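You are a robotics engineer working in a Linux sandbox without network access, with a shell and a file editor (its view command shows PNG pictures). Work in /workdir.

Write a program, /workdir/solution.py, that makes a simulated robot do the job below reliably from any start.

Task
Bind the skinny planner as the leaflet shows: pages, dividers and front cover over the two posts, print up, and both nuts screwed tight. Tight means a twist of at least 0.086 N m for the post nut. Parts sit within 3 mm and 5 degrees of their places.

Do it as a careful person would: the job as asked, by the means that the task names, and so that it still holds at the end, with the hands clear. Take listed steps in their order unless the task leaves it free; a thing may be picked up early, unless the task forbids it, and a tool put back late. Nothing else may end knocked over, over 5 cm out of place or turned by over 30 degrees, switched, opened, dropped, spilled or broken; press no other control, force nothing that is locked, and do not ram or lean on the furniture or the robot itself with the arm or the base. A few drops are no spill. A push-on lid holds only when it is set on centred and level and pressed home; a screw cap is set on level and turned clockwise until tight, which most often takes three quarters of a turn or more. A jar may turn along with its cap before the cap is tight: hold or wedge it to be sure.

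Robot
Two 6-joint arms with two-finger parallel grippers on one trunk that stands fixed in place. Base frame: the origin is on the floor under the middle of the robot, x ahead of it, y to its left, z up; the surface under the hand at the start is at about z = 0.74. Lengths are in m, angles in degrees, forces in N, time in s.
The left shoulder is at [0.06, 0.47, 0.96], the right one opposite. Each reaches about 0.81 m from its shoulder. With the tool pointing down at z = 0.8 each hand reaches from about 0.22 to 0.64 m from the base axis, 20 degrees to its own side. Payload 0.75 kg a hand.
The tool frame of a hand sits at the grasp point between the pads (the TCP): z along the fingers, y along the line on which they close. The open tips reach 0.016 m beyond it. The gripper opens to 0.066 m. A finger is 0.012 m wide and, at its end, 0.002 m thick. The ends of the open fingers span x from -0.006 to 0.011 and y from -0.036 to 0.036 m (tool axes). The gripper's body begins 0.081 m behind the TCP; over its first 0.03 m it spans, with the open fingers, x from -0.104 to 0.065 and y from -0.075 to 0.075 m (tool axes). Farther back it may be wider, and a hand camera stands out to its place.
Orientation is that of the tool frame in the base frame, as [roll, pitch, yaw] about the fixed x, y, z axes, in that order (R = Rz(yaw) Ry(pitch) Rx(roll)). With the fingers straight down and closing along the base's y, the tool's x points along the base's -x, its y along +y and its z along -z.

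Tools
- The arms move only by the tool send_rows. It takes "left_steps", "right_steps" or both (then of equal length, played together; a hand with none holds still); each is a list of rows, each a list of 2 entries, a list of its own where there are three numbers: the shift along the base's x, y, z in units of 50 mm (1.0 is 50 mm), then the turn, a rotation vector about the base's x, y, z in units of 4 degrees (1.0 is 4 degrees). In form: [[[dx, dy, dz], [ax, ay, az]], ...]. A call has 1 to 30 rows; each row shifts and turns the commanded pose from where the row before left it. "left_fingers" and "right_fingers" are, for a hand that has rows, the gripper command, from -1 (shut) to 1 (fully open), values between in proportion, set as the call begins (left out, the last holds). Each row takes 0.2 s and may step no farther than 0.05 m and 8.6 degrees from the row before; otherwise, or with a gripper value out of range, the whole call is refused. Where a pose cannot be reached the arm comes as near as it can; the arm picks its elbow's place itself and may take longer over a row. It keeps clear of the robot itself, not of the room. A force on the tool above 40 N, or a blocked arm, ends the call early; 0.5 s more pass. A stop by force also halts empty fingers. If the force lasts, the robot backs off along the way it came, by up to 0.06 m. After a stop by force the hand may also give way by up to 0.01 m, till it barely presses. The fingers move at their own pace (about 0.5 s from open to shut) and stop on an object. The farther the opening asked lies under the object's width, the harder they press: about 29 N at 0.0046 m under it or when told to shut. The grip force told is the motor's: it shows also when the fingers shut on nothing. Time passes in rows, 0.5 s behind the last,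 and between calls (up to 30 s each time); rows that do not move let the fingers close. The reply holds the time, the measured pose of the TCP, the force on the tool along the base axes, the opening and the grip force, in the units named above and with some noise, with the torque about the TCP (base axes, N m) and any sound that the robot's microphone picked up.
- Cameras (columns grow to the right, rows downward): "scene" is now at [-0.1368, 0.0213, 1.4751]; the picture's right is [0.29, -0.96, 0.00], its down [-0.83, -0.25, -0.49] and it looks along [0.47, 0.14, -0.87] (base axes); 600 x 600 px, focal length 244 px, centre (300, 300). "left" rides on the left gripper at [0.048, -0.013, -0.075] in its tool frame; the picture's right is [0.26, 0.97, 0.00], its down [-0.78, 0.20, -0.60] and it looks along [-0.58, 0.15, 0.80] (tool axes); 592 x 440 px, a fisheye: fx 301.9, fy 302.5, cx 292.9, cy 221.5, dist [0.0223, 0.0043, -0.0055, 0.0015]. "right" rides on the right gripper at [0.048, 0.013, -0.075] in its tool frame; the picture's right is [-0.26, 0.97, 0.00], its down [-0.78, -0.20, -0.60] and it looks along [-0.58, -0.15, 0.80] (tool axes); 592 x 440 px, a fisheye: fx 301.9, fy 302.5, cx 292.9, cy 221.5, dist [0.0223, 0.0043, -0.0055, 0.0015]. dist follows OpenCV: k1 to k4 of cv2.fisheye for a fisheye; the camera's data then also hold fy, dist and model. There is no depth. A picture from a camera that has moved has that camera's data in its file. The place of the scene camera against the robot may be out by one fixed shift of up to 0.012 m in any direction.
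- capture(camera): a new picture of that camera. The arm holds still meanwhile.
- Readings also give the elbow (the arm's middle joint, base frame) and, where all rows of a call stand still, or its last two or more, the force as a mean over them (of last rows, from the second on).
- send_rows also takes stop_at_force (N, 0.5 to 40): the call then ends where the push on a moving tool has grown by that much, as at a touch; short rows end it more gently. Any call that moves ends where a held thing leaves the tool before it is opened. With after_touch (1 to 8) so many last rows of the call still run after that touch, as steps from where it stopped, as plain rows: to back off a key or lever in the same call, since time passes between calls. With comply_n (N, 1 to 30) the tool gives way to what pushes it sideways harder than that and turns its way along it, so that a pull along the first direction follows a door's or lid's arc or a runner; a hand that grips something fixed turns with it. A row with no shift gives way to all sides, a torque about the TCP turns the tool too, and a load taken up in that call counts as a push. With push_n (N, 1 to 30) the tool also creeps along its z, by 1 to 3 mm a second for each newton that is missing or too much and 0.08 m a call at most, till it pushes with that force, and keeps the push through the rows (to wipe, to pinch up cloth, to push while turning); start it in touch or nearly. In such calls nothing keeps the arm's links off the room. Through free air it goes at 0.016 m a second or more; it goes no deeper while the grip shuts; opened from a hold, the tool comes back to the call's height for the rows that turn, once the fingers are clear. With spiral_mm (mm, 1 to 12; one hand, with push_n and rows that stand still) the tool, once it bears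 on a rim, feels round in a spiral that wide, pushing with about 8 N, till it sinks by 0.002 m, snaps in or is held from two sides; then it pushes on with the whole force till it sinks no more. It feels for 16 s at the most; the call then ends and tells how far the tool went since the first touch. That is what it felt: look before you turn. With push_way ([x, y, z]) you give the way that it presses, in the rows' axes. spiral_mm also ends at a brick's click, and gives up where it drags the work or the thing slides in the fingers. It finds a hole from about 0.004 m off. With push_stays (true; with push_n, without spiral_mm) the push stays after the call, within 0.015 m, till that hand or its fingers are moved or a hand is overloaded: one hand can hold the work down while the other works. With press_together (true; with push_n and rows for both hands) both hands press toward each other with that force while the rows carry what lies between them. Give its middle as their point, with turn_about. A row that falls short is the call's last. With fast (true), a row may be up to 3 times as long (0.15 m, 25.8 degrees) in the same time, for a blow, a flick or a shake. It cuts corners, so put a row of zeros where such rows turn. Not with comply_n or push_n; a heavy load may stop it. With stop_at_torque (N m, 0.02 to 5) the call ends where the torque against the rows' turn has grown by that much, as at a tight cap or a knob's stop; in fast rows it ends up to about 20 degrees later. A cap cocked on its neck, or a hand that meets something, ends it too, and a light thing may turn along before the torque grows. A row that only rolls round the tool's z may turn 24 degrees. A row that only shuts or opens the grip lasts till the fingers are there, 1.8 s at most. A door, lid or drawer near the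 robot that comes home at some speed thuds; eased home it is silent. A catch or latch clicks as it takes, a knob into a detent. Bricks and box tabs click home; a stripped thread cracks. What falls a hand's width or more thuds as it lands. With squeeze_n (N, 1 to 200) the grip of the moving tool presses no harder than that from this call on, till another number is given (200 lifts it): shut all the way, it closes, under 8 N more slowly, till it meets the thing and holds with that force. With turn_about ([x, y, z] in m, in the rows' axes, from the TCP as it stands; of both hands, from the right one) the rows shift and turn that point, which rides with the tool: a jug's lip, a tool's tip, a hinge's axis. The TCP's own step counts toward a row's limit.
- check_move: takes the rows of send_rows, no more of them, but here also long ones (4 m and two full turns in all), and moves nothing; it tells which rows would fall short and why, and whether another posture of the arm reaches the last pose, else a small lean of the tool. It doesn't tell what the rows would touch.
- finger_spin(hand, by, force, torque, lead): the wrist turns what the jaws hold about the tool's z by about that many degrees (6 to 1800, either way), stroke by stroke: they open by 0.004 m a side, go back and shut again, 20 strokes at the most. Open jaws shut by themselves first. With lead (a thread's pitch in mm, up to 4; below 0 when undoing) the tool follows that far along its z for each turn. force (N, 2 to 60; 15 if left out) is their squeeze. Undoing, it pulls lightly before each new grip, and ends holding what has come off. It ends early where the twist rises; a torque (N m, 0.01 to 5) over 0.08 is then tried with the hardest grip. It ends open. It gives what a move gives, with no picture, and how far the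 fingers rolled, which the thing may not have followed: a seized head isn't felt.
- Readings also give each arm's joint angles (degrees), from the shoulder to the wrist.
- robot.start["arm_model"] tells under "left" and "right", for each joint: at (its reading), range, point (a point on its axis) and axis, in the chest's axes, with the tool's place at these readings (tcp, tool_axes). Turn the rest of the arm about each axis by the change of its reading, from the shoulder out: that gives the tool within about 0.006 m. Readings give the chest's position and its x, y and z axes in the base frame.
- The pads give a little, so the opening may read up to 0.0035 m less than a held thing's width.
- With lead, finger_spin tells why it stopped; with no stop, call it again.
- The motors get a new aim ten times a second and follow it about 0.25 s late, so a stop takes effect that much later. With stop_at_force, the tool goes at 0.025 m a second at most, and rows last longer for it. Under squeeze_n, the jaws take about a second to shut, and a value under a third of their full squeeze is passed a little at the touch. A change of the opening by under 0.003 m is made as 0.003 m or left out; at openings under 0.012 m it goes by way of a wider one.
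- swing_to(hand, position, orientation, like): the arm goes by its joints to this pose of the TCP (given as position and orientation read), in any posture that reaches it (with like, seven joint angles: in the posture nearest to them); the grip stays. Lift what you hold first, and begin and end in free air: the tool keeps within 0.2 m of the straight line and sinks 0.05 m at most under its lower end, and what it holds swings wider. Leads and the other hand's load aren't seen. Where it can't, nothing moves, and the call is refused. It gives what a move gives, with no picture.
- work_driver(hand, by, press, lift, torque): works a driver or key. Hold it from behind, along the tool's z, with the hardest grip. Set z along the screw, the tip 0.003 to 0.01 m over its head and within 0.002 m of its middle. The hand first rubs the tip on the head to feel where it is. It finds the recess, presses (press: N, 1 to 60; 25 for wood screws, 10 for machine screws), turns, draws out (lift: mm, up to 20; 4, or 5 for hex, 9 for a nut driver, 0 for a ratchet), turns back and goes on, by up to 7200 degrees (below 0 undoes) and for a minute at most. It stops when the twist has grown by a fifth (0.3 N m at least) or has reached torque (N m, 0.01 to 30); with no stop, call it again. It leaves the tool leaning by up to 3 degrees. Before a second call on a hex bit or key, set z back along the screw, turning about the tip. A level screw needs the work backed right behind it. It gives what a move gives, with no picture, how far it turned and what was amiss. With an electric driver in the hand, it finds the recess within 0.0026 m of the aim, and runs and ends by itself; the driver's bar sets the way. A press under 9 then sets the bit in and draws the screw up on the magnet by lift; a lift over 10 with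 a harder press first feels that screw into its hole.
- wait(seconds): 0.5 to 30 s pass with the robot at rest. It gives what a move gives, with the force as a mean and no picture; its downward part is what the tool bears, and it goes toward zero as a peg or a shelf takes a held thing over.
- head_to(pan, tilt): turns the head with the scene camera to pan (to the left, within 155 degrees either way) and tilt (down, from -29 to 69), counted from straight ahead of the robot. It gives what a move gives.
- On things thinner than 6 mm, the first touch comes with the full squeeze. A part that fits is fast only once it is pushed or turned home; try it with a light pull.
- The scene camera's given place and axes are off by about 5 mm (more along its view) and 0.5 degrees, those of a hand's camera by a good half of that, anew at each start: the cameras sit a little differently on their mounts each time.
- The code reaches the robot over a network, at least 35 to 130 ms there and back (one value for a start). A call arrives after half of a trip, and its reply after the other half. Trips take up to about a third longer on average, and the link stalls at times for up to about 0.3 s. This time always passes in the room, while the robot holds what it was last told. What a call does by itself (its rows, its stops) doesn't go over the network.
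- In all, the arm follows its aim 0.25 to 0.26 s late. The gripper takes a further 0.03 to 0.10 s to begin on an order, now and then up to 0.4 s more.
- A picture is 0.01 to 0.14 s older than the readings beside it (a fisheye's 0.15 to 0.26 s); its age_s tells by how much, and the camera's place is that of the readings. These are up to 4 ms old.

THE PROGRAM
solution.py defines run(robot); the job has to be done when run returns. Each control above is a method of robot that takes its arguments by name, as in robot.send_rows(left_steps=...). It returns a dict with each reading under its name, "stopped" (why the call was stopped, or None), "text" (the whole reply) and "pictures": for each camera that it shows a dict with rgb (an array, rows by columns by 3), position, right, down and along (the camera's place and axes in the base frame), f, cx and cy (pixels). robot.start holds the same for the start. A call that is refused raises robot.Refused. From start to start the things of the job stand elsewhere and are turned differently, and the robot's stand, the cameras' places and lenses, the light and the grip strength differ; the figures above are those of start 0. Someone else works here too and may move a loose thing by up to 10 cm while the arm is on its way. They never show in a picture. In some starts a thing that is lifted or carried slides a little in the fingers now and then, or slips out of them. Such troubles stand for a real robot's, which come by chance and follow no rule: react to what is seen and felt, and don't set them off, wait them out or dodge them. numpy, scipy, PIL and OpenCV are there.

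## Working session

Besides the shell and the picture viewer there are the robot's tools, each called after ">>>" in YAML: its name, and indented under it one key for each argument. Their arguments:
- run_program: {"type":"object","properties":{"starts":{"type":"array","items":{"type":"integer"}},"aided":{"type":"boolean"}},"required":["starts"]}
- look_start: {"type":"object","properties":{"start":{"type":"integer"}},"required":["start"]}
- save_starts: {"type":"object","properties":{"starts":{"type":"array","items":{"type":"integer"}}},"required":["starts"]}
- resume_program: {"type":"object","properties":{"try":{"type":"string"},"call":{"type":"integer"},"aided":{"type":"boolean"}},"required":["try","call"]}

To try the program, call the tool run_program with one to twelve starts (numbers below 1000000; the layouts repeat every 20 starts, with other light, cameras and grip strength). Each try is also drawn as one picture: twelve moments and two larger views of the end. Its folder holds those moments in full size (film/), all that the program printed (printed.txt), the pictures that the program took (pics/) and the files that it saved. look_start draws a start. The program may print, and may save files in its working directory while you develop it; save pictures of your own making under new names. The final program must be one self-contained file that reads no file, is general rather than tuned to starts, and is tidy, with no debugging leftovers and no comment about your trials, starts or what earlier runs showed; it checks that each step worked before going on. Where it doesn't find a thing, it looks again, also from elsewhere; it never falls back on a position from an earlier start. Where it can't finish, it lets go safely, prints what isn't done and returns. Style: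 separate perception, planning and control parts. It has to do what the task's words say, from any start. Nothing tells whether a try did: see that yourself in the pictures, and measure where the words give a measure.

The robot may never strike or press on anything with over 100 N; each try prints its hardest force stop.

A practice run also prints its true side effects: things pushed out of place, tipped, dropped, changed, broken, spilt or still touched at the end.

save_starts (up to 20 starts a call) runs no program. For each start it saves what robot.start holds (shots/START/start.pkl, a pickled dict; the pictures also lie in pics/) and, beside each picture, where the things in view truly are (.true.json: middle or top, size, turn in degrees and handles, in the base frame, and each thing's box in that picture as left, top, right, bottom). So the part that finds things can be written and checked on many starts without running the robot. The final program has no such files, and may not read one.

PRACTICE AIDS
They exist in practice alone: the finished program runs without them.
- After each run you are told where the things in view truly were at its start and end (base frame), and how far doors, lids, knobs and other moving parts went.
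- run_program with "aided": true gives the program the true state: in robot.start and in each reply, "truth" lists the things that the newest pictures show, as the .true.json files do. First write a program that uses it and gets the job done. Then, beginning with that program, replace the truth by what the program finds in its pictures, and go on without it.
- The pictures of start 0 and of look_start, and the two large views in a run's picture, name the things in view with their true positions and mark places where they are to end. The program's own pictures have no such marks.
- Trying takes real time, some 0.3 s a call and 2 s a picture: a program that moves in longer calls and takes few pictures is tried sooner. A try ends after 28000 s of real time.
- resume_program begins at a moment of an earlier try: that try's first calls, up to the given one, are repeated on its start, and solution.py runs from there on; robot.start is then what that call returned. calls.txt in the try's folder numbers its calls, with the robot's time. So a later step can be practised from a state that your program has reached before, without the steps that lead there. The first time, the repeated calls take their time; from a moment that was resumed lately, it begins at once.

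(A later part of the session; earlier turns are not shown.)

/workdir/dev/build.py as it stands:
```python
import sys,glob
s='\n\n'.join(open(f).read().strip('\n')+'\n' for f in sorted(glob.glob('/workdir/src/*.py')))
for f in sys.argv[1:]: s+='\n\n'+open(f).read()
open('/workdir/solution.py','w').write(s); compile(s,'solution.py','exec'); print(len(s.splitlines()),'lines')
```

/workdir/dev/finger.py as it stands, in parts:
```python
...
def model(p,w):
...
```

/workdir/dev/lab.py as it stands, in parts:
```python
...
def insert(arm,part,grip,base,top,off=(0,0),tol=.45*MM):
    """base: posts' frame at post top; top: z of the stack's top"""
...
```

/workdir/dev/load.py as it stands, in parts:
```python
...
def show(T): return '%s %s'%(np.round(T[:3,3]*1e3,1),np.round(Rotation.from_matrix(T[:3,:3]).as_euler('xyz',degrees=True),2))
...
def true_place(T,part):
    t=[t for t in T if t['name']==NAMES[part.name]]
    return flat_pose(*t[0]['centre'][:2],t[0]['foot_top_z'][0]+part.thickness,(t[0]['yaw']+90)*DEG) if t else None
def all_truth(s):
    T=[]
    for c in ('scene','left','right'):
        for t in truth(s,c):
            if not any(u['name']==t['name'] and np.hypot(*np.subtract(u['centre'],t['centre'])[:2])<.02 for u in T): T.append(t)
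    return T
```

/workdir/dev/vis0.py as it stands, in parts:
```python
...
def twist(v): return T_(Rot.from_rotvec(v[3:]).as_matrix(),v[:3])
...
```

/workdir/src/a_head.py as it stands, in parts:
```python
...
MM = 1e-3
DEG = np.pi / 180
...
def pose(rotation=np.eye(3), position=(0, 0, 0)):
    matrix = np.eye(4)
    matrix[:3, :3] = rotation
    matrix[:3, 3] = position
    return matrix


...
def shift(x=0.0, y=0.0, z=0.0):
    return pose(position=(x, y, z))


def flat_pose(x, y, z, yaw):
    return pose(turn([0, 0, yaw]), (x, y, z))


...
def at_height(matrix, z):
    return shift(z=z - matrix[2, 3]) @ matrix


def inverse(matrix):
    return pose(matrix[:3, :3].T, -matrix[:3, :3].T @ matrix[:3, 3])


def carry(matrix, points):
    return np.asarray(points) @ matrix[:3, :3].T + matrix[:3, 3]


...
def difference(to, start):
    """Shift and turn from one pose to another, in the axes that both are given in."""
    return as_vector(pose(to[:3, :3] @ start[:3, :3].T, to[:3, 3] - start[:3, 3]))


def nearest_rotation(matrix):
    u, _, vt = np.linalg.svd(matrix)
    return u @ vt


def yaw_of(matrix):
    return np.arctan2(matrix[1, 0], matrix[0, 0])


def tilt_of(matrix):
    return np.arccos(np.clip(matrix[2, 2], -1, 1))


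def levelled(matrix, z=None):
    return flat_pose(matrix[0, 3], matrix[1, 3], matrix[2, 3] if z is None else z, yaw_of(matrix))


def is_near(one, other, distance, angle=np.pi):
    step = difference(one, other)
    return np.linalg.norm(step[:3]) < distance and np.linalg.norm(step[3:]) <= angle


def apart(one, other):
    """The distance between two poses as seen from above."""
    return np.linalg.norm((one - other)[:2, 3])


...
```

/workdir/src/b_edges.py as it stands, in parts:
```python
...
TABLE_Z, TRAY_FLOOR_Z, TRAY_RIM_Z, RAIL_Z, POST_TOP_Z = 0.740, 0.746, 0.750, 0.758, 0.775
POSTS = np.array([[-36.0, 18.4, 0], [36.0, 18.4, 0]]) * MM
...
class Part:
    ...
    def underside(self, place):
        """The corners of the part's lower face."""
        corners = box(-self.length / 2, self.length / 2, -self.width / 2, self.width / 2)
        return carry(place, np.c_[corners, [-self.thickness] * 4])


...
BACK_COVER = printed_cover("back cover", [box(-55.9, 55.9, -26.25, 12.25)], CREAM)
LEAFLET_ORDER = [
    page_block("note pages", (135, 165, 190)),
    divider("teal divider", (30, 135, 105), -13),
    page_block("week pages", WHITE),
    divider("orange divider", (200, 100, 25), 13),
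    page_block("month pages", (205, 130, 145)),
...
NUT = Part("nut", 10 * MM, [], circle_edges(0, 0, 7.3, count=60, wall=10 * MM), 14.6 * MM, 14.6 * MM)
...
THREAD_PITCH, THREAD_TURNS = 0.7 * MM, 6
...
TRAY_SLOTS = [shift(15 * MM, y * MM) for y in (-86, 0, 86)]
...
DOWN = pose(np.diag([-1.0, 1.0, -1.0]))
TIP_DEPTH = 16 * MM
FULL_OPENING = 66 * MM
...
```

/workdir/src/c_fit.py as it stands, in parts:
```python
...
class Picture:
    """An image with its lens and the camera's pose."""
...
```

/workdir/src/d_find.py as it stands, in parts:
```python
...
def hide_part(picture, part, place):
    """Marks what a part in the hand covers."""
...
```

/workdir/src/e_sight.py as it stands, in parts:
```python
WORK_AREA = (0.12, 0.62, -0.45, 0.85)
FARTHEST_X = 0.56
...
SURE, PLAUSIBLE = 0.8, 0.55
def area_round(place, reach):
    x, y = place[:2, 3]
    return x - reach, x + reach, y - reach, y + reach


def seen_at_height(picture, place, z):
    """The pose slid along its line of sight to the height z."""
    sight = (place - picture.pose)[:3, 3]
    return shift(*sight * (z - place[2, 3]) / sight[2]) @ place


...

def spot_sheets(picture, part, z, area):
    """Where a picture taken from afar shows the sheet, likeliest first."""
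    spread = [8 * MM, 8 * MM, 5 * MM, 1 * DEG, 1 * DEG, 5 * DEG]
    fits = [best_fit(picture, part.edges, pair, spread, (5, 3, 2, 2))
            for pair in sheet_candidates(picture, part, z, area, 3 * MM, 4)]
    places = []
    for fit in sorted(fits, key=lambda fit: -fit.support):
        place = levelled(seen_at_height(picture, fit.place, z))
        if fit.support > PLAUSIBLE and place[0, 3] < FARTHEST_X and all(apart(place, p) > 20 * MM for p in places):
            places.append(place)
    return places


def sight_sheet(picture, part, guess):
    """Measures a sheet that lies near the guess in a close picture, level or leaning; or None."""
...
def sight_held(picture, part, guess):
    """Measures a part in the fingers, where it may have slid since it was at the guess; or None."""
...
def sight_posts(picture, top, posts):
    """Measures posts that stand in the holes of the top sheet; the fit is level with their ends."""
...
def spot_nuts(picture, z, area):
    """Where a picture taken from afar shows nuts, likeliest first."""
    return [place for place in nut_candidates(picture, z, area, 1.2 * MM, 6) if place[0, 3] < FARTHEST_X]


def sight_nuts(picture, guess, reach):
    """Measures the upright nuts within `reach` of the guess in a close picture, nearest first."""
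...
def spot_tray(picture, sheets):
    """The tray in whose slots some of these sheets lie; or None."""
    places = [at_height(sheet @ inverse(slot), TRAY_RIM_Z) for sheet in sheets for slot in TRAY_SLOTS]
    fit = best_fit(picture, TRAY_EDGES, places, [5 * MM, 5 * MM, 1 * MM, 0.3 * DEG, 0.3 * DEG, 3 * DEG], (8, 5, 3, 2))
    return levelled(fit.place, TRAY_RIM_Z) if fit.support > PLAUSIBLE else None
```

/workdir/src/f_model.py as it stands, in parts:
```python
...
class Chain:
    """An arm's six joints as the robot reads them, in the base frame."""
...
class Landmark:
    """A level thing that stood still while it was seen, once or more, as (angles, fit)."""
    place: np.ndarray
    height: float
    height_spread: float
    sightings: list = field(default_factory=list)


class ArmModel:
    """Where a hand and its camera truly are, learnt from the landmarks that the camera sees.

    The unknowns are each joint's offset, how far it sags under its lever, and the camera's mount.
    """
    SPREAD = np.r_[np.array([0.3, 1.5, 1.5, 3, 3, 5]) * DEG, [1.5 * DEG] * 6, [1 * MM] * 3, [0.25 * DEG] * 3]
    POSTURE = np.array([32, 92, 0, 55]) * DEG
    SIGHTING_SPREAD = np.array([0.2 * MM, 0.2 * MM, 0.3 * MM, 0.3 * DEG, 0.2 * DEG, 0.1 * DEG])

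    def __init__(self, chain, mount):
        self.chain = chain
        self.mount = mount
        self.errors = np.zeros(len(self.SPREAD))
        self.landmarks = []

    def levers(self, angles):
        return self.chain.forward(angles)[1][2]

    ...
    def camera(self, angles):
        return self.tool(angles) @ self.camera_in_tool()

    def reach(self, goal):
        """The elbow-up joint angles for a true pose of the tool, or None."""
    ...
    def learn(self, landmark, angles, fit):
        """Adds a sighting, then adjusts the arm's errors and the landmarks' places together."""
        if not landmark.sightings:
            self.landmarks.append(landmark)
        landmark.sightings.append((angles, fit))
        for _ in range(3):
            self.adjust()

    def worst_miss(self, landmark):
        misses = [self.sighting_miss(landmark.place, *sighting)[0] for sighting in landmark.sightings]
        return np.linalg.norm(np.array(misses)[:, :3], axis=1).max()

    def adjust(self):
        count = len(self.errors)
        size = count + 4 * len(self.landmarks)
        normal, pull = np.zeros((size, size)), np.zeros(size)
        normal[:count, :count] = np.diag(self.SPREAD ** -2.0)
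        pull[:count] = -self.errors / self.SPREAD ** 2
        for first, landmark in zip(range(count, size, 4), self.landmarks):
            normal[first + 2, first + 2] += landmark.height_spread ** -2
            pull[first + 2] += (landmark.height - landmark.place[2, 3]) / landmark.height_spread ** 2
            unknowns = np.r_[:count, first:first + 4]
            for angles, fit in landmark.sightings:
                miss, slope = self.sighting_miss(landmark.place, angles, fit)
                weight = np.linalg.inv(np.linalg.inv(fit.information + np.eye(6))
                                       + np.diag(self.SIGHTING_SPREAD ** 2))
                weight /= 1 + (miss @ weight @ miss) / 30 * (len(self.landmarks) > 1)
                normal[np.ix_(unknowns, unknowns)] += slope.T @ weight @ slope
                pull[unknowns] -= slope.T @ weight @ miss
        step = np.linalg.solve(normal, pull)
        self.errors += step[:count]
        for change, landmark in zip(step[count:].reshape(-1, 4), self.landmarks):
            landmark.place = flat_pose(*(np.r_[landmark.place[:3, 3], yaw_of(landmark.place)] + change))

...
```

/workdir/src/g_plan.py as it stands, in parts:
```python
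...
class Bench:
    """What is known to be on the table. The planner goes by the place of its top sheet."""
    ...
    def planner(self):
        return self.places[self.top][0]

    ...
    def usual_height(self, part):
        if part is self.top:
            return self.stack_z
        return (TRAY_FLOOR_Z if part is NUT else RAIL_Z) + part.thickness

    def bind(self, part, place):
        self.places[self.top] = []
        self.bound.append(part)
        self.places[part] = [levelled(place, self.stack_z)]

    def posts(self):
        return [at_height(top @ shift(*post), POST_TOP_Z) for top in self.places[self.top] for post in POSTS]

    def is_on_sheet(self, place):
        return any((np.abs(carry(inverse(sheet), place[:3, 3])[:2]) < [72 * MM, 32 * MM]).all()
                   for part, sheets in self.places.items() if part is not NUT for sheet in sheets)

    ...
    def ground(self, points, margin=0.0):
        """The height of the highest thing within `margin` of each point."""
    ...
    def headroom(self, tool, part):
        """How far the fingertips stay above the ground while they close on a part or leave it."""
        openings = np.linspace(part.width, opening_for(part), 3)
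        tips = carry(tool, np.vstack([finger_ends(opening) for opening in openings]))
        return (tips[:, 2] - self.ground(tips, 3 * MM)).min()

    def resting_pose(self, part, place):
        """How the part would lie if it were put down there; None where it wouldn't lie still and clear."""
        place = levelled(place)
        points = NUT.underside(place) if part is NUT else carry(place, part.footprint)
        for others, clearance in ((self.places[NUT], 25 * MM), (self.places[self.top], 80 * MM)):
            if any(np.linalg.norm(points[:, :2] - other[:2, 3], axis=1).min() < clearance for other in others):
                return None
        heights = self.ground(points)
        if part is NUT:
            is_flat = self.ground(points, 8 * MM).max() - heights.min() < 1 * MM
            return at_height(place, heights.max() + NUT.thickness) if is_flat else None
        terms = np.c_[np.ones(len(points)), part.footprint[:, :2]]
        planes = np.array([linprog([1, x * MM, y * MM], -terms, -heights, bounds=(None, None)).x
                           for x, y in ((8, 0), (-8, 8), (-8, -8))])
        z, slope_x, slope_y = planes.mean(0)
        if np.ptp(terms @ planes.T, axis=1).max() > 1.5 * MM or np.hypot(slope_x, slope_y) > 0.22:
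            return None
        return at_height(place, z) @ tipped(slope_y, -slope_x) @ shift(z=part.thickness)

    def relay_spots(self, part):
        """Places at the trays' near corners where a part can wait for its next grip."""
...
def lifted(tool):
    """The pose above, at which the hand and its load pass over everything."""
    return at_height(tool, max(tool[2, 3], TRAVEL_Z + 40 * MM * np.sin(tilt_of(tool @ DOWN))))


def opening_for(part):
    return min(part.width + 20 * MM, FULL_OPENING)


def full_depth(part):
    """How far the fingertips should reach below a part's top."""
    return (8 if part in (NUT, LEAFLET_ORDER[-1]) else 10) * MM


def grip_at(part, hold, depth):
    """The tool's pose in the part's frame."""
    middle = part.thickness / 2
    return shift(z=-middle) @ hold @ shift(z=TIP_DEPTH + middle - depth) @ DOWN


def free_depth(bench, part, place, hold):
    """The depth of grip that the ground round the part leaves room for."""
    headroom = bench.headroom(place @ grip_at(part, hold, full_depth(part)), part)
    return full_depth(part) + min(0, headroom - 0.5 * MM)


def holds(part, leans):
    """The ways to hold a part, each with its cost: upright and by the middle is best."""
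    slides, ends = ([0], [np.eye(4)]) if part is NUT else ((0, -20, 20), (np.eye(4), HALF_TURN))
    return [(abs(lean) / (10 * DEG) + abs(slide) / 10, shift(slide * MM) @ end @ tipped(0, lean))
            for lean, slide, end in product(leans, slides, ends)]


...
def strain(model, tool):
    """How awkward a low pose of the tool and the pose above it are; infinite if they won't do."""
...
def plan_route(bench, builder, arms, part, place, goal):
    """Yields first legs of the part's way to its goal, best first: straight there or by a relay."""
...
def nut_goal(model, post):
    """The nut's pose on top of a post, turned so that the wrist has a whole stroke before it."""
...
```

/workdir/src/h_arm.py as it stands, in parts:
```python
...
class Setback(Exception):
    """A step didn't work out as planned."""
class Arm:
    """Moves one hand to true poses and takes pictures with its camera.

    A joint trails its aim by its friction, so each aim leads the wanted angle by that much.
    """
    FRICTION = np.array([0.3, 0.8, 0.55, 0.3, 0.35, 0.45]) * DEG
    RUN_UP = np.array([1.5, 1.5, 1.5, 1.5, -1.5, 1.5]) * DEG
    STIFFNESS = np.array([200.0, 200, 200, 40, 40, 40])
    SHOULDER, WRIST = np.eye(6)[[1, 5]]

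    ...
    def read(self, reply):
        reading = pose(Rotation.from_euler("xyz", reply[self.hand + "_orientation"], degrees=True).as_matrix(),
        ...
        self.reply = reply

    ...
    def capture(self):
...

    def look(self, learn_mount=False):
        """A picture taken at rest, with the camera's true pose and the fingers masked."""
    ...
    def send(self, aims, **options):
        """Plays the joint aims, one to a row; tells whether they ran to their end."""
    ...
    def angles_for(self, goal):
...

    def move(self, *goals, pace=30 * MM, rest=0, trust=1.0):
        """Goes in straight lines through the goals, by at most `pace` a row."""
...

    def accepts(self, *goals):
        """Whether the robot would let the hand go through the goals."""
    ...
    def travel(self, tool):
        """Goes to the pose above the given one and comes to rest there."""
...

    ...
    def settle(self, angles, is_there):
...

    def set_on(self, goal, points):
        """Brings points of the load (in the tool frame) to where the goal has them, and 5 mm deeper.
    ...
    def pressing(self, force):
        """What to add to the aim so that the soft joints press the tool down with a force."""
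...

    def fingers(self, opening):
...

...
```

```bash
cd /workdir && python - <<'EOF'
def sub(f,a,b):
    s=open(f).read(); assert s.count(a)==1,(f,a,s.count(a)); open(f,'w').write(s.replace(a,b))
sub('src/e_sight.py','def spot_sheets(picture, part, z, area):','def spot_sheets(picture, part, z, area, enough):')
sub('src/e_sight.py','if fit.support > PLAUSIBLE and place[0, 3] < FARTHEST_X','if fit.support > enough and place[0, 3] < FARTHEST_X')
sub('src/f_model.py','''    def worst_miss(self, landmark):''','''    def forget(self, landmark):
        self.landmarks = [other for other in self.landmarks if other is not landmark]
        self.errors[:] = 0
        for _ in range(5):
            self.adjust()

    def worst_miss(self, landmark):''')
sub('src/f_model.py','''    place: np.ndarray
    height: float
    height_spread: float
''','''    place: np.ndarray
    height: float
''')
sub('src/f_model.py','''            normal[first + 2, first + 2] += landmark.height_spread ** -2
            pull[first + 2] += (landmark.height - landmark.place[2, 3]) / landmark.height_spread ** 2''','''            normal[first + 2, first + 2] += self.HEIGHT_SPREAD ** -2
            pull[first + 2] += (landmark.height - landmark.place[2, 3]) / self.HEIGHT_SPREAD ** 2''')
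sub('src/f_model.py','''0.3 * DEG, 0.2 * DEG, 0.1 * DEG])
''','''0.3 * DEG, 0.2 * DEG, 0.1 * DEG])
    HEIGHT_SPREAD = 0.5 * MM
''')
sub('src/g_plan.py','''    def resting_pose(self''','''    def landing(self, part, place):
        """A level pose on the highest thing under the part."""
        points = NUT.underside(place) if part is NUT else carry(place, part.footprint)
        return levelled(place, self.ground(points).max() + part.thickness)

    def resting_pose(self''')
EOF
cat > src/i_find.py <<'EOF'
# ======================================================================================
# Control: finding things with both arms
# ======================================================================================

class Crew:
    """The two arms, of which one works while the other is parked, and what they have seen."""
    OVERVIEW_Z = 1.02
    CALIBRATION_VIEWS = [(0, 0, 0.84, 0), (0.02, 0.03, 0.812, 70), (0.02, -0.03, 0.812, -70), (0.03, 0, 0.812, 0)]

    def __init__(self, robot):
        self.robot = robot
        self.arms = [Arm(robot, hand) for hand in ("left", "right")]
        self.at_work = list(self.arms)
        self.arm = None
        self.bench = Bench()

    def park(self, but=None):
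        for arm in [arm for arm in self.at_work if arm is not but]:
            arm.travel(flat_pose(0.27, 0.85 * arm.chain.shoulder[1, 3], 0.97, 0) @ DOWN)
            self.at_work.remove(arm)

    def use(self, arm):
        self.park(but=arm)
        self.arm, self.at_work = arm, [arm]
        return arm

    def look_from_above(self, x, y, z):
        """A picture by the nearer arm with its hand above that point; None if that's out of reach."""
        view = flat_pose(max(x, 0.26), y, z, 0) @ DOWN
        arm = min(self.arms, key=lambda arm: apart(view, arm.chain.shoulder))
        if strain(arm.model, view) == np.inf or not self.use(arm).accepts(lifted(arm.tool), view):
            return None
        arm.travel(view)
        return arm.look(learn_mount=not arm.model.landmarks)

    def overview(self, centre):
        return self.look_from_above(centre[0, 3] - 0.085, centre[1, 3], self.OVERVIEW_Z)

    def spot(self, picture, part, area, enough=PLAUSIBLE):
        z = self.bench.usual_height(part)
        if part is NUT:
            return [place for place in spot_nuts(picture, z, area) if not self.bench.is_on_sheet(place)]
        return spot_sheets(picture, part, z, area, enough)

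    def survey(self, centre):
        """Notes the sheets, the tray and the nuts that lie round a place."""
        picture, bench, area = self.overview(centre), self.bench, area_round(centre, 0.24)
        if picture is None:
            return
        for part in LEAFLET_ORDER:
            bench.places[part] = bench.places[part] or self.spot(picture, part, area, SURE)[:1]
        sheets = [place for part in LEAFLET_ORDER for place in bench.places[part] if apart(place, centre) < 0.2]
        tray = spot_tray(picture, sheets)
        if tray is not None:
            bench.trays = [other for other in bench.trays if apart(other, tray) > 0.2] + [tray]
        nuts = bench.places[NUT]
        nuts += [place for place in self.spot(picture, NUT, area) if all(apart(place, nut) > 0.03 for nut in nuts)][:1]

    def whereabouts(self, part):
        """Yields places where the part may be: the known ones, then what ever new overviews show."""
        known = self.bench.places[part]
        while known:
            yield known.pop(0)
        self.park()
        scene = Picture(self.robot.capture(camera="scene")["pictures"]["scene"])
        sweep = [shift(x, y) for x, y in product((0.34, 0.46), (0.25, 0.0, 0.5, -0.25, 0.7))]
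        for centre in self.spot(scene, part, WORK_AREA)[:2] + sweep:
            picture = self.overview(centre)
            if picture is not None:
                yield from self.spot(picture, part, area_round(centre, 0.2))[:2]

    def measure(self, picture, part, guess):
        """The pose of a part near the guess in a close picture; or None.

        A sheet that lies level where it should is a landmark for the arm as well.
        """
        bench, arm = self.bench, self.arm
        if part is NUT:
            for place in sight_nuts(picture, guess, 0.11):
                if all(apart(place, post) > 10 * MM for post in bench.posts()):
                    z = bench.ground(place[None, :3, 3])[0] + NUT.thickness
                    return seen_at_height(picture, place, z) if abs(z - place[2, 3]) < 5 * MM else place
            return None
        fit, z = sight_sheet(picture, part, guess), bench.usual_height(part)
        if fit is None:
            return None
        if not arm.model.landmarks or tilt_of(fit.place) > 1.5 * DEG or abs(fit.place[2, 3] - z) > 3 * MM:
            return fit.place
        landmark = Landmark(levelled(fit.place, z), z)
        arm.model.learn(landmark, arm.angles, fit)
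        picture.pose = arm.model.camera(arm.angles)
        return landmark.place

    def inspect(self, part, guess):
        picture = self.look_from_above(guess[0, 3] + 0.01, guess[1, 3], 0.84)
        return None if picture is None else self.measure(picture, part, guess)

    def find(self, part):
        for guess in self.whereabouts(part):
            place = self.inspect(part, guess)
            if place is not None:
                self.bench.places[part] = [levelled(place, self.bench.usual_height(part))]
                return self.bench.places[part][0]
        raise Setback(f"the {part.name} can't be found")

    def calibrate(self, part):
        """Learns the errors of the arm next to a sheet from several views of it, and gives that arm."""
        place = self.find(part)
        arm, landmark = self.arm, Landmark(place, place[2, 3])
        for x, y, z, yaw in self.CALIBRATION_VIEWS:
            view = at_height(shift(x, y) @ flat_pose(*landmark.place[:3, 3], yaw * DEG), z) @ DOWN
            if strain(arm.model, view) < np.inf and arm.accepts(view):
                arm.travel(view)
                fit = sight_sheet(arm.look(learn_mount=True), part, landmark.place)
                if fit is not None:
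                    arm.model.learn(landmark, arm.angles, fit)
        self.bench.places[part] = [landmark.place]
        if len(landmark.sightings) < 2 or arm.model.worst_miss(landmark) > 1.5 * MM:
            arm.model.forget(landmark)
            raise Setback(f"the views of the {part.name} don't agree")
        return arm
EOF
cat > src/j_task.py <<'EOF'
# ======================================================================================
# Control: the job
# ======================================================================================

@dataclass
class Load:
    """A part in the hand, with the tool's pose in its frame and the place that it came from."""
    part: Part
    grip: np.ndarray
    origin: np.ndarray


class Binder(Crew):
    """Does the job step by step. Each step checks its result and raises Setback if it's amiss."""
    ATTEMPTS = 8
    SHEET_SQUEEZE, FULL_SQUEEZE = 15, 200
    SNUG, TIGHT = 0.06, 0.09

    def __init__(self, robot):
        super().__init__(robot)
        self.builder = None
        self.load = None
        self.nuts_set, self.nuts_tight = set(), set()

    # ---- Taking and putting down

    def choose_leg(self, part, place, goal):
        arms = [arm for arm in self.arms if arm.model.landmarks]
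        for leg in plan_route(self.bench, self.builder, arms, part, place, goal):
            start, end = (spot @ grip_at(part, leg.hold, full_depth(part)) for spot in (leg.start, leg.end))
            if self.use(leg.arm).accepts(lifted(start), start, lifted(start), lifted(end), end):
                return leg
        return None

    def approach(self, part, goal):
        """Brings a hand above the part, ready for the next leg of its way; gives that leg and the picture."""
        for place in self.whereabouts(part):
            for is_measured in (False, True, True, True):
                leg = self.choose_leg(part, place, goal)
                if leg is None:
                    place = None if is_measured else self.inspect(part, place)
                else:
                    leg.arm.travel(leg.start @ grip_at(part, leg.hold, full_depth(part)))
                    picture = leg.arm.look()
                    place = self.measure(picture, part, leg.start)
                    if place is not None and is_near(place, leg.start, 10 * MM, 5 * DEG):
                        leg.start = place
                        return leg, picture
                if place is None:
                    break
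        raise Setback(f"the {part.name} can't be found or reached")

    def pick(self, part, leg):
        """Takes the part. Where the ground leaves little room, the fingertips come down on it."""
        arm, place = self.arm, leg.start
        depth = free_depth(self.bench, part, place, leg.hold)
        touches = depth < 4 * MM
        grip = grip_at(part, leg.hold, depth + 2 * MM * touches)
        goal = place @ grip
        self.load = Load(part, grip, place)
        arm.grip(opening_for(part))
        arm.move(place @ shift(z=14 * MM) @ grip, pace=8 * MM)
        if part is NUT:
            arm.settle(arm.angles_for(goal), lambda: is_near(arm.tool, goal, 1.3 * MM))
        else:
            arm.move(goal, pace=3 * MM, rest=1, trust=0.0)
        if not is_near(arm.tool, goal, 5 * MM):
            raise Setback(f"the fingers didn't get down round the {part.name}")
        grip[[0, 2], 3] = (inverse(place) @ arm.tool)[[0, 2], 3]
        arm.grip(0, squeeze_n=self.FULL_SQUEEZE if part is NUT else self.SHEET_SQUEEZE)
        if not arm.holds(part):
            raise Setback(f"the fingers didn't close on the {part.name}")
        arm.rise()

    def look_with_load(self):
        """Measures how the load sits in the fingers, and gives the picture with the load masked."""
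        arm, load = self.arm, self.load
        picture = arm.look()
        fit = sight_held(picture, load.part, arm.tool @ inverse(load.grip)) if arm.holds(load.part) else None
        if fit is None:
            raise Setback(f"the {load.part.name} isn't in the fingers as it was taken")
        load.grip = inverse(fit.place) @ arm.tool
        hide_part(picture, load.part, fit.place)
        return picture

    def let_go(self):
        self.arm.grip(self.arm.opening + 20 * MM)
        self.load = None
        self.arm.rise()
        self.arm.grip(FULL_OPENING)

    def lower_and_let_go(self, place, gap):
        """Lets the load go `gap` above its place, or higher where the fingertips need the room."""
        part, goal = self.load.part, place @ self.load.grip
        rise = max(gap, 0.5 * MM - self.bench.headroom(goal, part))
        self.arm.move(shift(z=rise) @ goal, pace=3 * MM, rest=2, trust=0.0)
        self.bench.places[part].insert(0, place)
        self.let_go()

    def put_down(self, place):
        self.arm.move(shift(z=14 * MM) @ place @ self.load.grip, pace=8 * MM)
        self.lower_and_let_go(place, 1 * MM)

    def fetch(self, part, goal):
        """Gets the part into the builder's hand, by way of a relay where it's out of that arm's reach.

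        Tells whether it did; it doesn't for a sheet that turns out to be on the posts already.
        """
        for _ in range(4):
            leg, picture = self.approach(part, goal)
            if part is not NUT and self.note_if_bound(picture, part, leg.start):
                return False
            self.pick(part, leg)
            if leg.is_last:
                return True
            self.arm.travel(leg.end @ self.load.grip)
            self.look_with_load()
            self.put_down(leg.end)
        raise Setback(f"the {part.name} doesn't get nearer to the planner")

    def recover(self):
        """Frees the hand: a part that it still holds goes back, a lost one is expected under it."""
        arm, load, bench = self.arm, self.load, self.bench
        if load is not None:
            below = bench.landing(load.part, arm.tool @ inverse(load.grip))
            if arm.holds(load.part):
                spots = [bench.resting_pose(load.part, load.origin), *bench.relay_spots(load.part)]
                spots = (spot for spot in spots if spot is not None and strain(arm.model, spot @ load.grip) < np.inf)
                spot = next(spots, below)
                arm.travel(spot @ load.grip)
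                return self.put_down(spot)
            bench.places[load.part].insert(0, below)
        if arm is not None and (load is not None or arm.opening < FULL_OPENING - 3 * MM):
            self.let_go()

    # ---- The sheets

    def sight_planner(self, picture):
        """Measures the planner anew, and tells whether it's still about where it was."""
        bench = self.bench
        known = bench.places[bench.top].pop()
        place = self.measure(picture, bench.top, known)
        if place is None:
            raise Setback("the planner isn't where it was")
        bench.places[bench.top] = [levelled(place)]
        return is_near(place, known, 12 * MM, 6 * DEG)

    def post_frame(self, picture, posts):
        """The planner's frame at the height of the posts' ends, with these posts where the picture shows them."""
        frame = shift(z=POST_TOP_Z - self.bench.stack_z) @ self.bench.planner
        fit = sight_posts(picture, frame, posts)
        return levelled(fit.place) if fit.support > 0.5 else frame

    def note_if_bound(self, picture, part, place):
        """Tells whether the sheet lies flat on the others with both posts in its holes, and notes it."""
        seat = at_height(self.bench.planner, self.bench.stack_z + part.thickness)
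        if not is_near(place, seat, 20 * MM, 20 * DEG) or abs((place - seat)[2, 3]) > 2 * MM or tilt_of(place) > 2 * DEG:
            return False
        if sight_posts(picture, levelled(place, (POST_TOP_Z + (place - seat)[2, 3])), POSTS).support < 0.3:
            return False
        self.bench.bind(part, place)
        return True

    def thread_sheet(self):
        """Brings the held sheet's holes over the posts and lets it down; gives its place on the planner."""
        arm, load, bench = self.arm, self.load, self.bench
        holes = POSTS - [0, 0, load.part.thickness]
        for _ in range(4):
            above = at_height(bench.planner, POST_TOP_Z + load.part.thickness)
            views = [above @ shift(y=side) @ load.grip for side in (-55 * MM, 80 * MM)]
            arm.travel(min(views, key=lambda view: strain(arm.model, view) // 1))
            picture = self.look_with_load()
            if not self.sight_planner(picture):
                continue
            frame = self.post_frame(picture, POSTS)
            above = frame @ shift(z=load.part.thickness)
            arm.set_on(above @ load.grip, carry(inverse(load.grip), holes))
            self.look_with_load()
            if carry(arm.tool @ inverse(load.grip), holes)[:, 2].max() < frame[2, 3] - 2.5 * MM:
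                seat = at_height(above, bench.planner[2, 3] + load.part.thickness)
                return self.lower_and_let_go(seat, 2.5 * MM)
        raise Setback(f"the {load.part.name} didn't go onto the posts")

    def bind_sheet(self, part):
        bench = self.bench
        if not bench.places[bench.top]:
            self.find(bench.top)
        if not self.fetch(part, at_height(bench.planner, POST_TOP_Z + part.thickness)):
            return
        self.thread_sheet()
        picture = self.arm.look()
        place = self.measure(picture, part, bench.places[part][0])
        if place is None or not self.note_if_bound(picture, part, place):
            raise Setback(f"the {part.name} doesn't lie flat on the planner")

    # ---- The nuts

    def set_nut(self, post):
        """Sets the held nut on a post; gives the tool's pose with the nut at the thread's start."""
        arm, load, bench = self.arm, self.load, self.bench
        for _ in range(4):
            goal = nut_goal(arm.model, bench.posts()[post]) @ load.grip
            arm.travel(shift(z=30 * MM) @ goal @ shift(x=-15 * MM))
            picture = self.look_with_load()
            if not self.sight_planner(picture):
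                continue
            end = self.post_frame(picture, POSTS[[post]]) @ shift(*POSTS[post])
            goal = at_height(nut_goal(arm.model, end), end[2, 3] + NUT.thickness) @ load.grip
            arm.set_on(goal, carry(inverse(load.grip), [[0, 0, -NUT.thickness]]))
            if (arm.tool - goal)[2, 3] < -1.8 * MM:
                self.load = None
                self.nuts_set.add(post)
                return pose(goal[:3, :3], [*arm.tool[:2, 3], goal[2, 3] - 4 * MM])
        raise Setback("the nut didn't go onto its post")

    def nut_on(self, post):
        """Looks at a post; gives the pose of the nut on it, or None."""
        arm, bench = self.use(self.builder), self.bench
        for _ in range(3):
            goal = nut_goal(arm.model, bench.posts()[post])
            arm.travel(goal @ grip_at(NUT, np.eye(4), full_depth(NUT)))
            picture = arm.look()
            if self.sight_planner(picture):
                break
        goal = at_height(nut_goal(arm.model, bench.posts()[post]), bench.stack_z + NUT.thickness)
        places = [seen_at_height(picture, place, goal[2, 3]) for place in sight_nuts(picture, goal, 5 * MM)]
        return next((place for place in places if apart(place, goal) < 4 * MM), None)

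    def take_hold_of_nut(self, angles, force):
        """Closes the fingers on the nut and presses on it, so that the planner won't turn along."""
        arm = self.arm
        aim = angles + arm.bias
        arm.send([aim] * 2 + [aim + arm.pressing(force)] * 3, **arm.fingers(0), squeeze_n=self.FULL_SQUEEZE)
        if not arm.holds(NUT):
            raise Setback("the fingers didn't close on the nut on its post")
        return arm.reply.get(arm.hand + "_mean force", arm.reply[arm.hand + "_wrist_force"])[2]

    def turn_nut(self, by, step, torque):
        """Turns clockwise till the twist has grown by `torque`; gives the angle and whether it has."""
        arm = self.arm
        start, count = arm.angles[5], int(np.ceil(by / step))
        aims = [arm.aim - Arm.WRIST * by * min(row / count, 1) for row in range(1, count + 3)]
        if not arm.send(aims, stop_at_torque=torque) and "torque" not in str(arm.reply["stopped"]):
            raise Setback(f"the turning of the nut was cut short ({arm.reply['stopped']})")
        return start - arm.angles[5], bool(arm.reply["stopped"])

    def wind_back(self, held, angles):
        """Eases off the nut at the angles `held`, opens, and turns the wrist back to `angles`."""
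        arm = self.arm
        ahead = Arm.WRIST * (arm.angles - angles)
        arm.send([held + arm.bias + Arm.WRIST * (arm.angles - held)])
        shares = np.linspace(1, 0, int(abs(ahead[5]) / (22.5 * DEG)) + 3)
        arm.send([arm.aim] + [angles + arm.bias + share * ahead for share in shares], **arm.fingers(25 * MM))
        arm.bias += 0.3 * (angles - arm.angles) * (1 - Arm.WRIST)

    def screw_down(self, tool):
        """Turns the nut stroke by stroke, slowly near the thread's end, till it bears the full twist."""
        arm = self.arm
        angles = arm.angles_for(tool)
        regrip = arm.angles_for(at_height(tool, self.bench.stack_z + 4 * MM + TIP_DEPTH))
        quick_turns_left, force, tests, is_snug = (THREAD_TURNS - 0.75) * 2 * np.pi, 10.0, 0, False
        for _ in range(24):
            extra = (4 + tests) * is_snug
            felt = self.take_hold_of_nut(angles, force + extra)
            force = np.clip(force + 0.6 * (11 + extra - felt), 5, 18)
            if is_snug:
                stroke = 24 * DEG, 4 * DEG, self.TIGHT
            elif quick_turns_left > 20 * DEG:
                stroke = min(270 * DEG, quick_turns_left), 22.5 * DEG, self.TIGHT
            else:
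                stroke = 120 * DEG, 5 * DEG, self.SNUG
            turned, stopped = self.turn_nut(*stroke)
            quick_turns_left -= turned
            tests += is_snug
            self.wind_back(angles, regrip)
            if is_snug and (stopped or tests == 3):
                return stopped
            angles, is_snug = regrip, stopped
        return False

    def fit_nut(self, post):
        bench = self.bench
        if not bench.places[bench.top]:
            self.find(bench.top)
        place = self.nut_on(post) if post in self.nuts_set else None
        if place is None:
            self.nuts_tight.discard(post)
            self.fetch(NUT, nut_goal(self.builder.model, bench.posts()[post]))
            tool = self.set_nut(post)
        elif post in self.nuts_tight:
            return
        else:
            tool = place @ grip_at(NUT, np.eye(4), 6 * MM)
            self.arm.grip(opening_for(NUT))
            self.arm.move(shift(z=14 * MM) @ tool, pace=8 * MM)
            self.arm.settle(self.arm.angles_for(tool), lambda: is_near(self.arm.tool, tool, 1.3 * MM))
        if self.screw_down(tool):
            self.nuts_tight.add(post)
        self.let_go()
        if self.nut_on(post) is None or post not in self.nuts_tight:
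            raise Setback("the nut doesn't sit tight on its post")

    # ---- The whole job

    def prepare(self):
        """Gets to know the arms and the table. The arm next to the back cover builds the planner."""
        self.builder = self.builder or self.calibrate(BACK_COVER)
        for part in LEAFLET_ORDER:
            if not self.bench.places[part]:
                self.persist(self.calibrate, part)
                self.survey(self.bench.places[part][0])

    def persist(self, step, *arguments):
        for _ in range(self.ATTEMPTS):
            try:
                self.recover()
                return step(*arguments)
            except (Setback, self.robot.Refused) as setback:
                print(f"Setback: {setback}.")
        raise Setback("too many setbacks in one step")

    def withdraw(self):
        self.recover()
        self.park()

    def undone(self):
        sheets = [f"the {part.name} not bound" for part in LEAFLET_ORDER if part not in self.bench.bound]
        return sheets + [f"nut {post + 1} not tight" for post in range(len(POSTS)) if post not in self.nuts_tight]


def run(robot):
    binder = Binder(robot)
    steps = [(binder.prepare,)] + [(binder.bind_sheet, part) for part in LEAFLET_ORDER]
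    steps += [(binder.fit_nut, post) for post in range(len(POSTS))]
    for stage in (steps, [(binder.withdraw,)]):
        try:
            for step in stage:
                binder.persist(*step)
        except Setback as setback:
            print(f"Giving up: {setback}.")
    undone = binder.undone()
    print("Not done: " + ", ".join(undone) + "." if undone else "The planner is bound and both nuts are tight.")
EOF
cat > dev/trace.py <<'EOF'
import pickle as _pickle, time as _time, traceback as _tb
np.set_printoptions(precision=1,suppress=True,linewidth=220)
_S={'t':0.,'pic':0,'depth':0,'call':0,'truth':[]}
_out=None
def _log(*a):
    _out.write('%6.1f c%-4d p%-3d '%(_S['t'],_S['call'],_S['pic'])+'  '*_S['depth']+' '.join(str(x) for x in a)+'\n'); _out.flush()
def _sh(x):
    if isinstance(x,np.ndarray) and x.shape==(4,4):
        if x[2,2]<0: return 'T'+_sh(x@DOWN)
        return '<%.1f %.1f %.1f|%.1f %.1f %.1f>'%(*(x[:3,3]*1e3),*Rotation.from_matrix(x[:3,:3]).as_euler('xyz',degrees=True))
    if isinstance(x,Part): return x.name
    if isinstance(x,Arm): return x.hand
    if isinstance(x,Fit): return 'fit %.2f %s'%(x.support,_sh(x.place))
    if isinstance(x,Leg): return 'leg %.1f %s hold%s %s->%s %s'%(x.cost,x.arm.hand,_sh(x.hold),_sh(x.start),_sh(x.end),'last' if x.is_last else 'relay')
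    if isinstance(x,(list,tuple)): return '['+', '.join(_sh(y) for y in x)+']'
    if isinstance(x,(float,np.floating)): return '%.4g'%x
    if isinstance(x,(Picture,Binder,np.ndarray,Landmark)) or callable(x): return '.'
    return str(x)
def _wrap(owner,name,enter=False,extra=None):
    f=owner[name] if isinstance(owner,dict) else getattr(owner,name)
    def g(*a,**k):
        args=' '.join(s for s in map(_sh,a) if s!='.')
        if enter: _log('>',name,args)
        _S['depth']+=enter; t=_time.process_time()
        try: r=f(*a,**k)
        except Exception as e: _S['depth']-=enter; _log('!',name,type(e).__name__,e); raise
        _S['depth']-=enter; t=_time.process_time()-t
        if not enter or r is not None or extra: _log('=',name,'' if enter else args,'->',_sh(r),extra(*a) if extra else '','(%.0fs cpu)'%t if t>2 and not enter else '')
        return r
    if isinstance(owner,dict): owner[name]=g
    else: setattr(owner,name,g)
def _st(b,*a):
    A=b.arm; r=A.reply
    return 'tool%s w%.1f F%s'%(_sh(A.tool),A.opening*1e3,r[A.hand+'_wrist_force'])+(' grip'+_sh(b.load.grip) if b.load else '')
for _n in ('sight_sheet','sight_held','sight_posts','sight_nuts','spot_sheets','spot_nuts','spot_tray'): _wrap(globals(),_n)
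_wrap(globals(),'fit_mount')
for _n in ('bind_sheet','fit_nut','survey','find','thread_sheet','set_nut','nut_on','screw_down','put_down'): _wrap(Binder,_n,True)
_wrap(Binder,'calibrate',True,lambda b,p:'err %s mount %s miss %.2f'%(b.arm.model.errors[:12]/DEG,b.arm.model.errors[12:15]*1e3,b.arm.model.worst_miss(b.arm.model.landmarks[-1])*1e3))
for _n in ('pick','look_with_load','lower_and_let_go'): _wrap(Binder,_n,False,_st)
for _n in ('choose_leg','note_if_bound','measure'): _wrap(Binder,_n)
_wrap(Binder,'take_hold_of_nut',False,_st); _wrap(Binder,'turn_nut',False,lambda b,*a:'Tz %.2f'%b.arm.reply[b.arm.hand+'_wrist_torque'][2])
_wrap(Arm,'set_on',False,lambda A,goal,p:'err %s'%(difference(A.tool,goal)*[1e3,1e3,1e3,57,57,57]))
_wrap(Arm,'settle')
class Recorder:
    def __init__(s,robot):
        s._r=robot; s.start=robot.start; s.Refused=robot.Refused; s._f=open('log.pkl','wb'); s._put('start',{},robot.start)
    def _put(s,name,k,r):
        if isinstance(r,dict) and name!='start' and r.get('pictures'):
            r=dict(r,pictures={c:{k_:v for k_,v in p.items() if k_!='rgb'} for c,p in r['pictures'].items()})
        _pickle.dump((name,k,r),s._f); s._f.flush()
    def __getattr__(s,name):
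        def call(**k):
            _S['call']+=1
            try: r=getattr(s._r,name)(**k)
            except s.Refused as e: s._put(name,k,'Refused '+str(e)); _log('REFUSED',name,e); raise
            s._put(name,k,r); _S['t']=r.get('time',_S['t']); _S['pic']+=name=='capture'
            odd=[l for l in r['text'].split('\n') if not l.startswith(('left','right','chest','head','time','truth','taken','every row'))]
            if odd and 'torque grew' not in odd[0]: _log('NOTE',name,' / '.join(odd)[:260])
            return r
        return call
_run=run
def run(robot):
    global _out
    _out=open('trace.txt','w')
    try: _run(Recorder(robot))
    except Exception: _log(_tb.format_exc()); raise
    _log('end cpu %.0f'%_time.process_time())
EOF
python dev/build.py dev/trace.py
cat > dev/t_plan.py <<'EOF'
exec(open('/workdir/dev/load.py').read())
import time
class A:
    def __init__(s,st,h):
        s.hand=h; chest=pose(nearest_rotation(np.array(st["chest axes"]).T), st["chest position"]); s.chain=Chain(st['arm_model'][h],chest); s.model=ArmModel(s.chain,np.eye(4))
for s in map(int,sys.argv[1:]):
    st=start(s); T=all_truth(s); L,R=A(st,'left'),A(st,'right'); b=Bench()
    for p in [BACK_COVER]+LEAFLET_ORDER: b.places[p]=[true_place(T,p)]
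    b.trays=[at_height(b.places[p][0]@inverse(TRAY_SLOTS[1]),.75) for p in (LEAFLET_ORDER[0],LEAFLET_ORDER[5])]
    b.places[NUT]=sorted([flat_pose(*t['centre'][:2],.756,0) for t in T if 'nut' in t['name']],key=lambda p:-p[1,3])
    o='%2d'%s; t=time.time()
    for k,p in enumerate(LEAFLET_ORDER+[NUT,NUT]):
        P=b.places[p].pop(0); goal=at_height(b.planner,POST_TOP_Z+p.thickness) if p is not NUT else nut_goal(L.model,b.posts()[k-6])
        o+=' |'
        for _ in range(3):
            leg=next(plan_route(b,L,[L,R],p,P,goal),None)
            if leg is None: o+=' NONE'; break
            lean=np.degrees(np.arctan2(leg.hold[0,2],leg.hold[2,2]))
            o+=' %s%.1f'%(leg.arm.hand[0],leg.cost)+('/%d'%round(lean) if abs(lean)>1 else '')+('F' if leg.hold[1,1]<0 else '')+('s' if abs(leg.hold[0,3])>.01 else '')
            if leg.is_last: break
            P=leg.end; l=inverse(min(b.trays,key=lambda t:apart(t,P)))@P; o+='@%d,%d,%d'%(round(l[0,3]*1e3),round(l[1,3]*1e3),round(yaw_of(l)/DEG) if p is not NUT else 0)
        if p is not NUT: b.bind(p,goal)
    print(o,'%.0fs'%(time.time()-t),flush=True)
EOF
export OMP_NUM_THREADS=1; (python dev/t_plan.py 0 1 2 3 4 5 6 7 8 9 > /tmp/a.txt 2>&1 & python dev/t_plan.py 10 11 12 13 14 15 16 17 18 19 > /tmp/b.txt 2>&1; wait); cat /tmp/a.txt /tmp/b.txt
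```

```text
1750 lines
 0 | l0.2 | r3.0@-72,86,180 l0.2F | l0.2 | l0.3 | l0.2 | l1.4/-7F | l0.3 | l0.3 4s
 1 | l0.2 | r3.0@-72,74,0 l0.3F | l0.2 | l0.3 | l0.3 | l1.5/-7 | l0.3 | l0.2 4s
 2 | l0.1 | r2.9@-72,86,0 l0.2 | l0.1 | l0.2 | l0.1 | l2.0/-15 | l0.2 | l0.2 4s
 3 | l0.0 | r2.8@-72,74,0 l0.2 | l0.0 | l0.1 | l0.0 | r2.8@15,86,0 l0.1 | l0.3 | r2.7@-80,70,0 l0.2 11s
 4 | l0.1 | r2.9@-72,74,0 l0.2 | l0.1 | l2.0/-15 | l0.1 | r2.9@-72,74,0 l0.2 | l0.2 | r2.8@-80,100,0 l0.2 13s
 5 | l0.3 | r2.9@-72,86,180 l0.2F | l0.3 | l1.0/-7F | l0.3 | r2.9@-72,86,180 l0.2F | l0.2 | l1.4 11s
 6 | l0.1 | r2.9@-72,86,0 l0.2 | l0.1 | l0.2 | l0.1 | l0.2 | l0.2 | l0.2 5s
 7 | l0.0 | l2.7/-22 | l0.1 | l0.1 | l0.1 | l0.1 | l0.3 | l0.2 7s
 8 | l0.1 | r3.0@-72,74,0 l0.2 | l0.1 | l0.2 | l0.1 | l0.2 | l0.2 | l0.3 5s
 9 | l0.0 | r2.8@-72,74,0 l0.1 | l0.1 | l0.1 | l0.0 | l1.3/-7 | l0.3 | l0.2 5s
10 | l0.1 | r5.9@-90,114,90 l3.3/7 | l0.1 | r6.0@-90,114,90 l3.3/7 | l0.1 | r4.9@-90,114,90 l2.3/7 | l0.3 | r2.8@-80,185,0 l0.2 26s
11 | l0.2 | r3.0@-72,86,180 l0.2F | l0.3 | l1.1/-7F | l0.2 | r3.0@-72,86,180 l0.2F | l0.2 | r2.8@-80,185,0 l0.2 10s
12 | l0.1 | r2.9@-72,86,0 l0.2 | l0.2 | l1.2/-7 | l0.1 | r2.9@-72,86,0 l0.2 | l0.3 | r2.7@-80,70,0 l0.2 14s
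13 | l0.0 | r2.8@-72,74,0 l0.1 | l0.0 | l1.2/-7 | l0.0 | r2.8@-72,74,0 l0.1 | l0.3 | r2.7@-80,70,0 l0.2 12s
14 | l0.1 | r2.9@-72,74,0 l0.2 | l0.1 | l0.2 | l0.1 | r2.9@15,86,0 l0.2 | l0.2 | r2.8@-80,70,0 l0.2 8s
15 | l0.1 | r2.9@-72,86,0 l0.2 | l0.1 | l0.2 | l0.1 | l1.4/-7 | l0.3 | l0.3 4s
16 | l0.3 | r2.9@-72,86,180 l0.1F | l0.3 | l0.3F | l0.3 | l2.0/-15F | l0.3 | l0.2 5s
17 | l2.8@-73,-86,0 l0.3F | r3.4@-72,86,0 l0.8F | l0.3F | r4.1@-72,86,180 l1.3/7F | l2.0/-7F | r3.8@-72,86,0 l1.1/-7F | l0.3 | r2.8@-110,100,0 l0.2 20s
18 | l0.3 | l2.1/-15F | l0.2 | l0.3F | l0.3 | l0.3F | l0.4 | l0.2 0s
19 | l0.2 | r3.0@-72,86,180 l0.2F | l0.2 | l2.1/-15F | l0.3 | r3.0@-72,86,180 l0.2F | l0.3 | r2.7@-80,100,0 l0.2 12s
```

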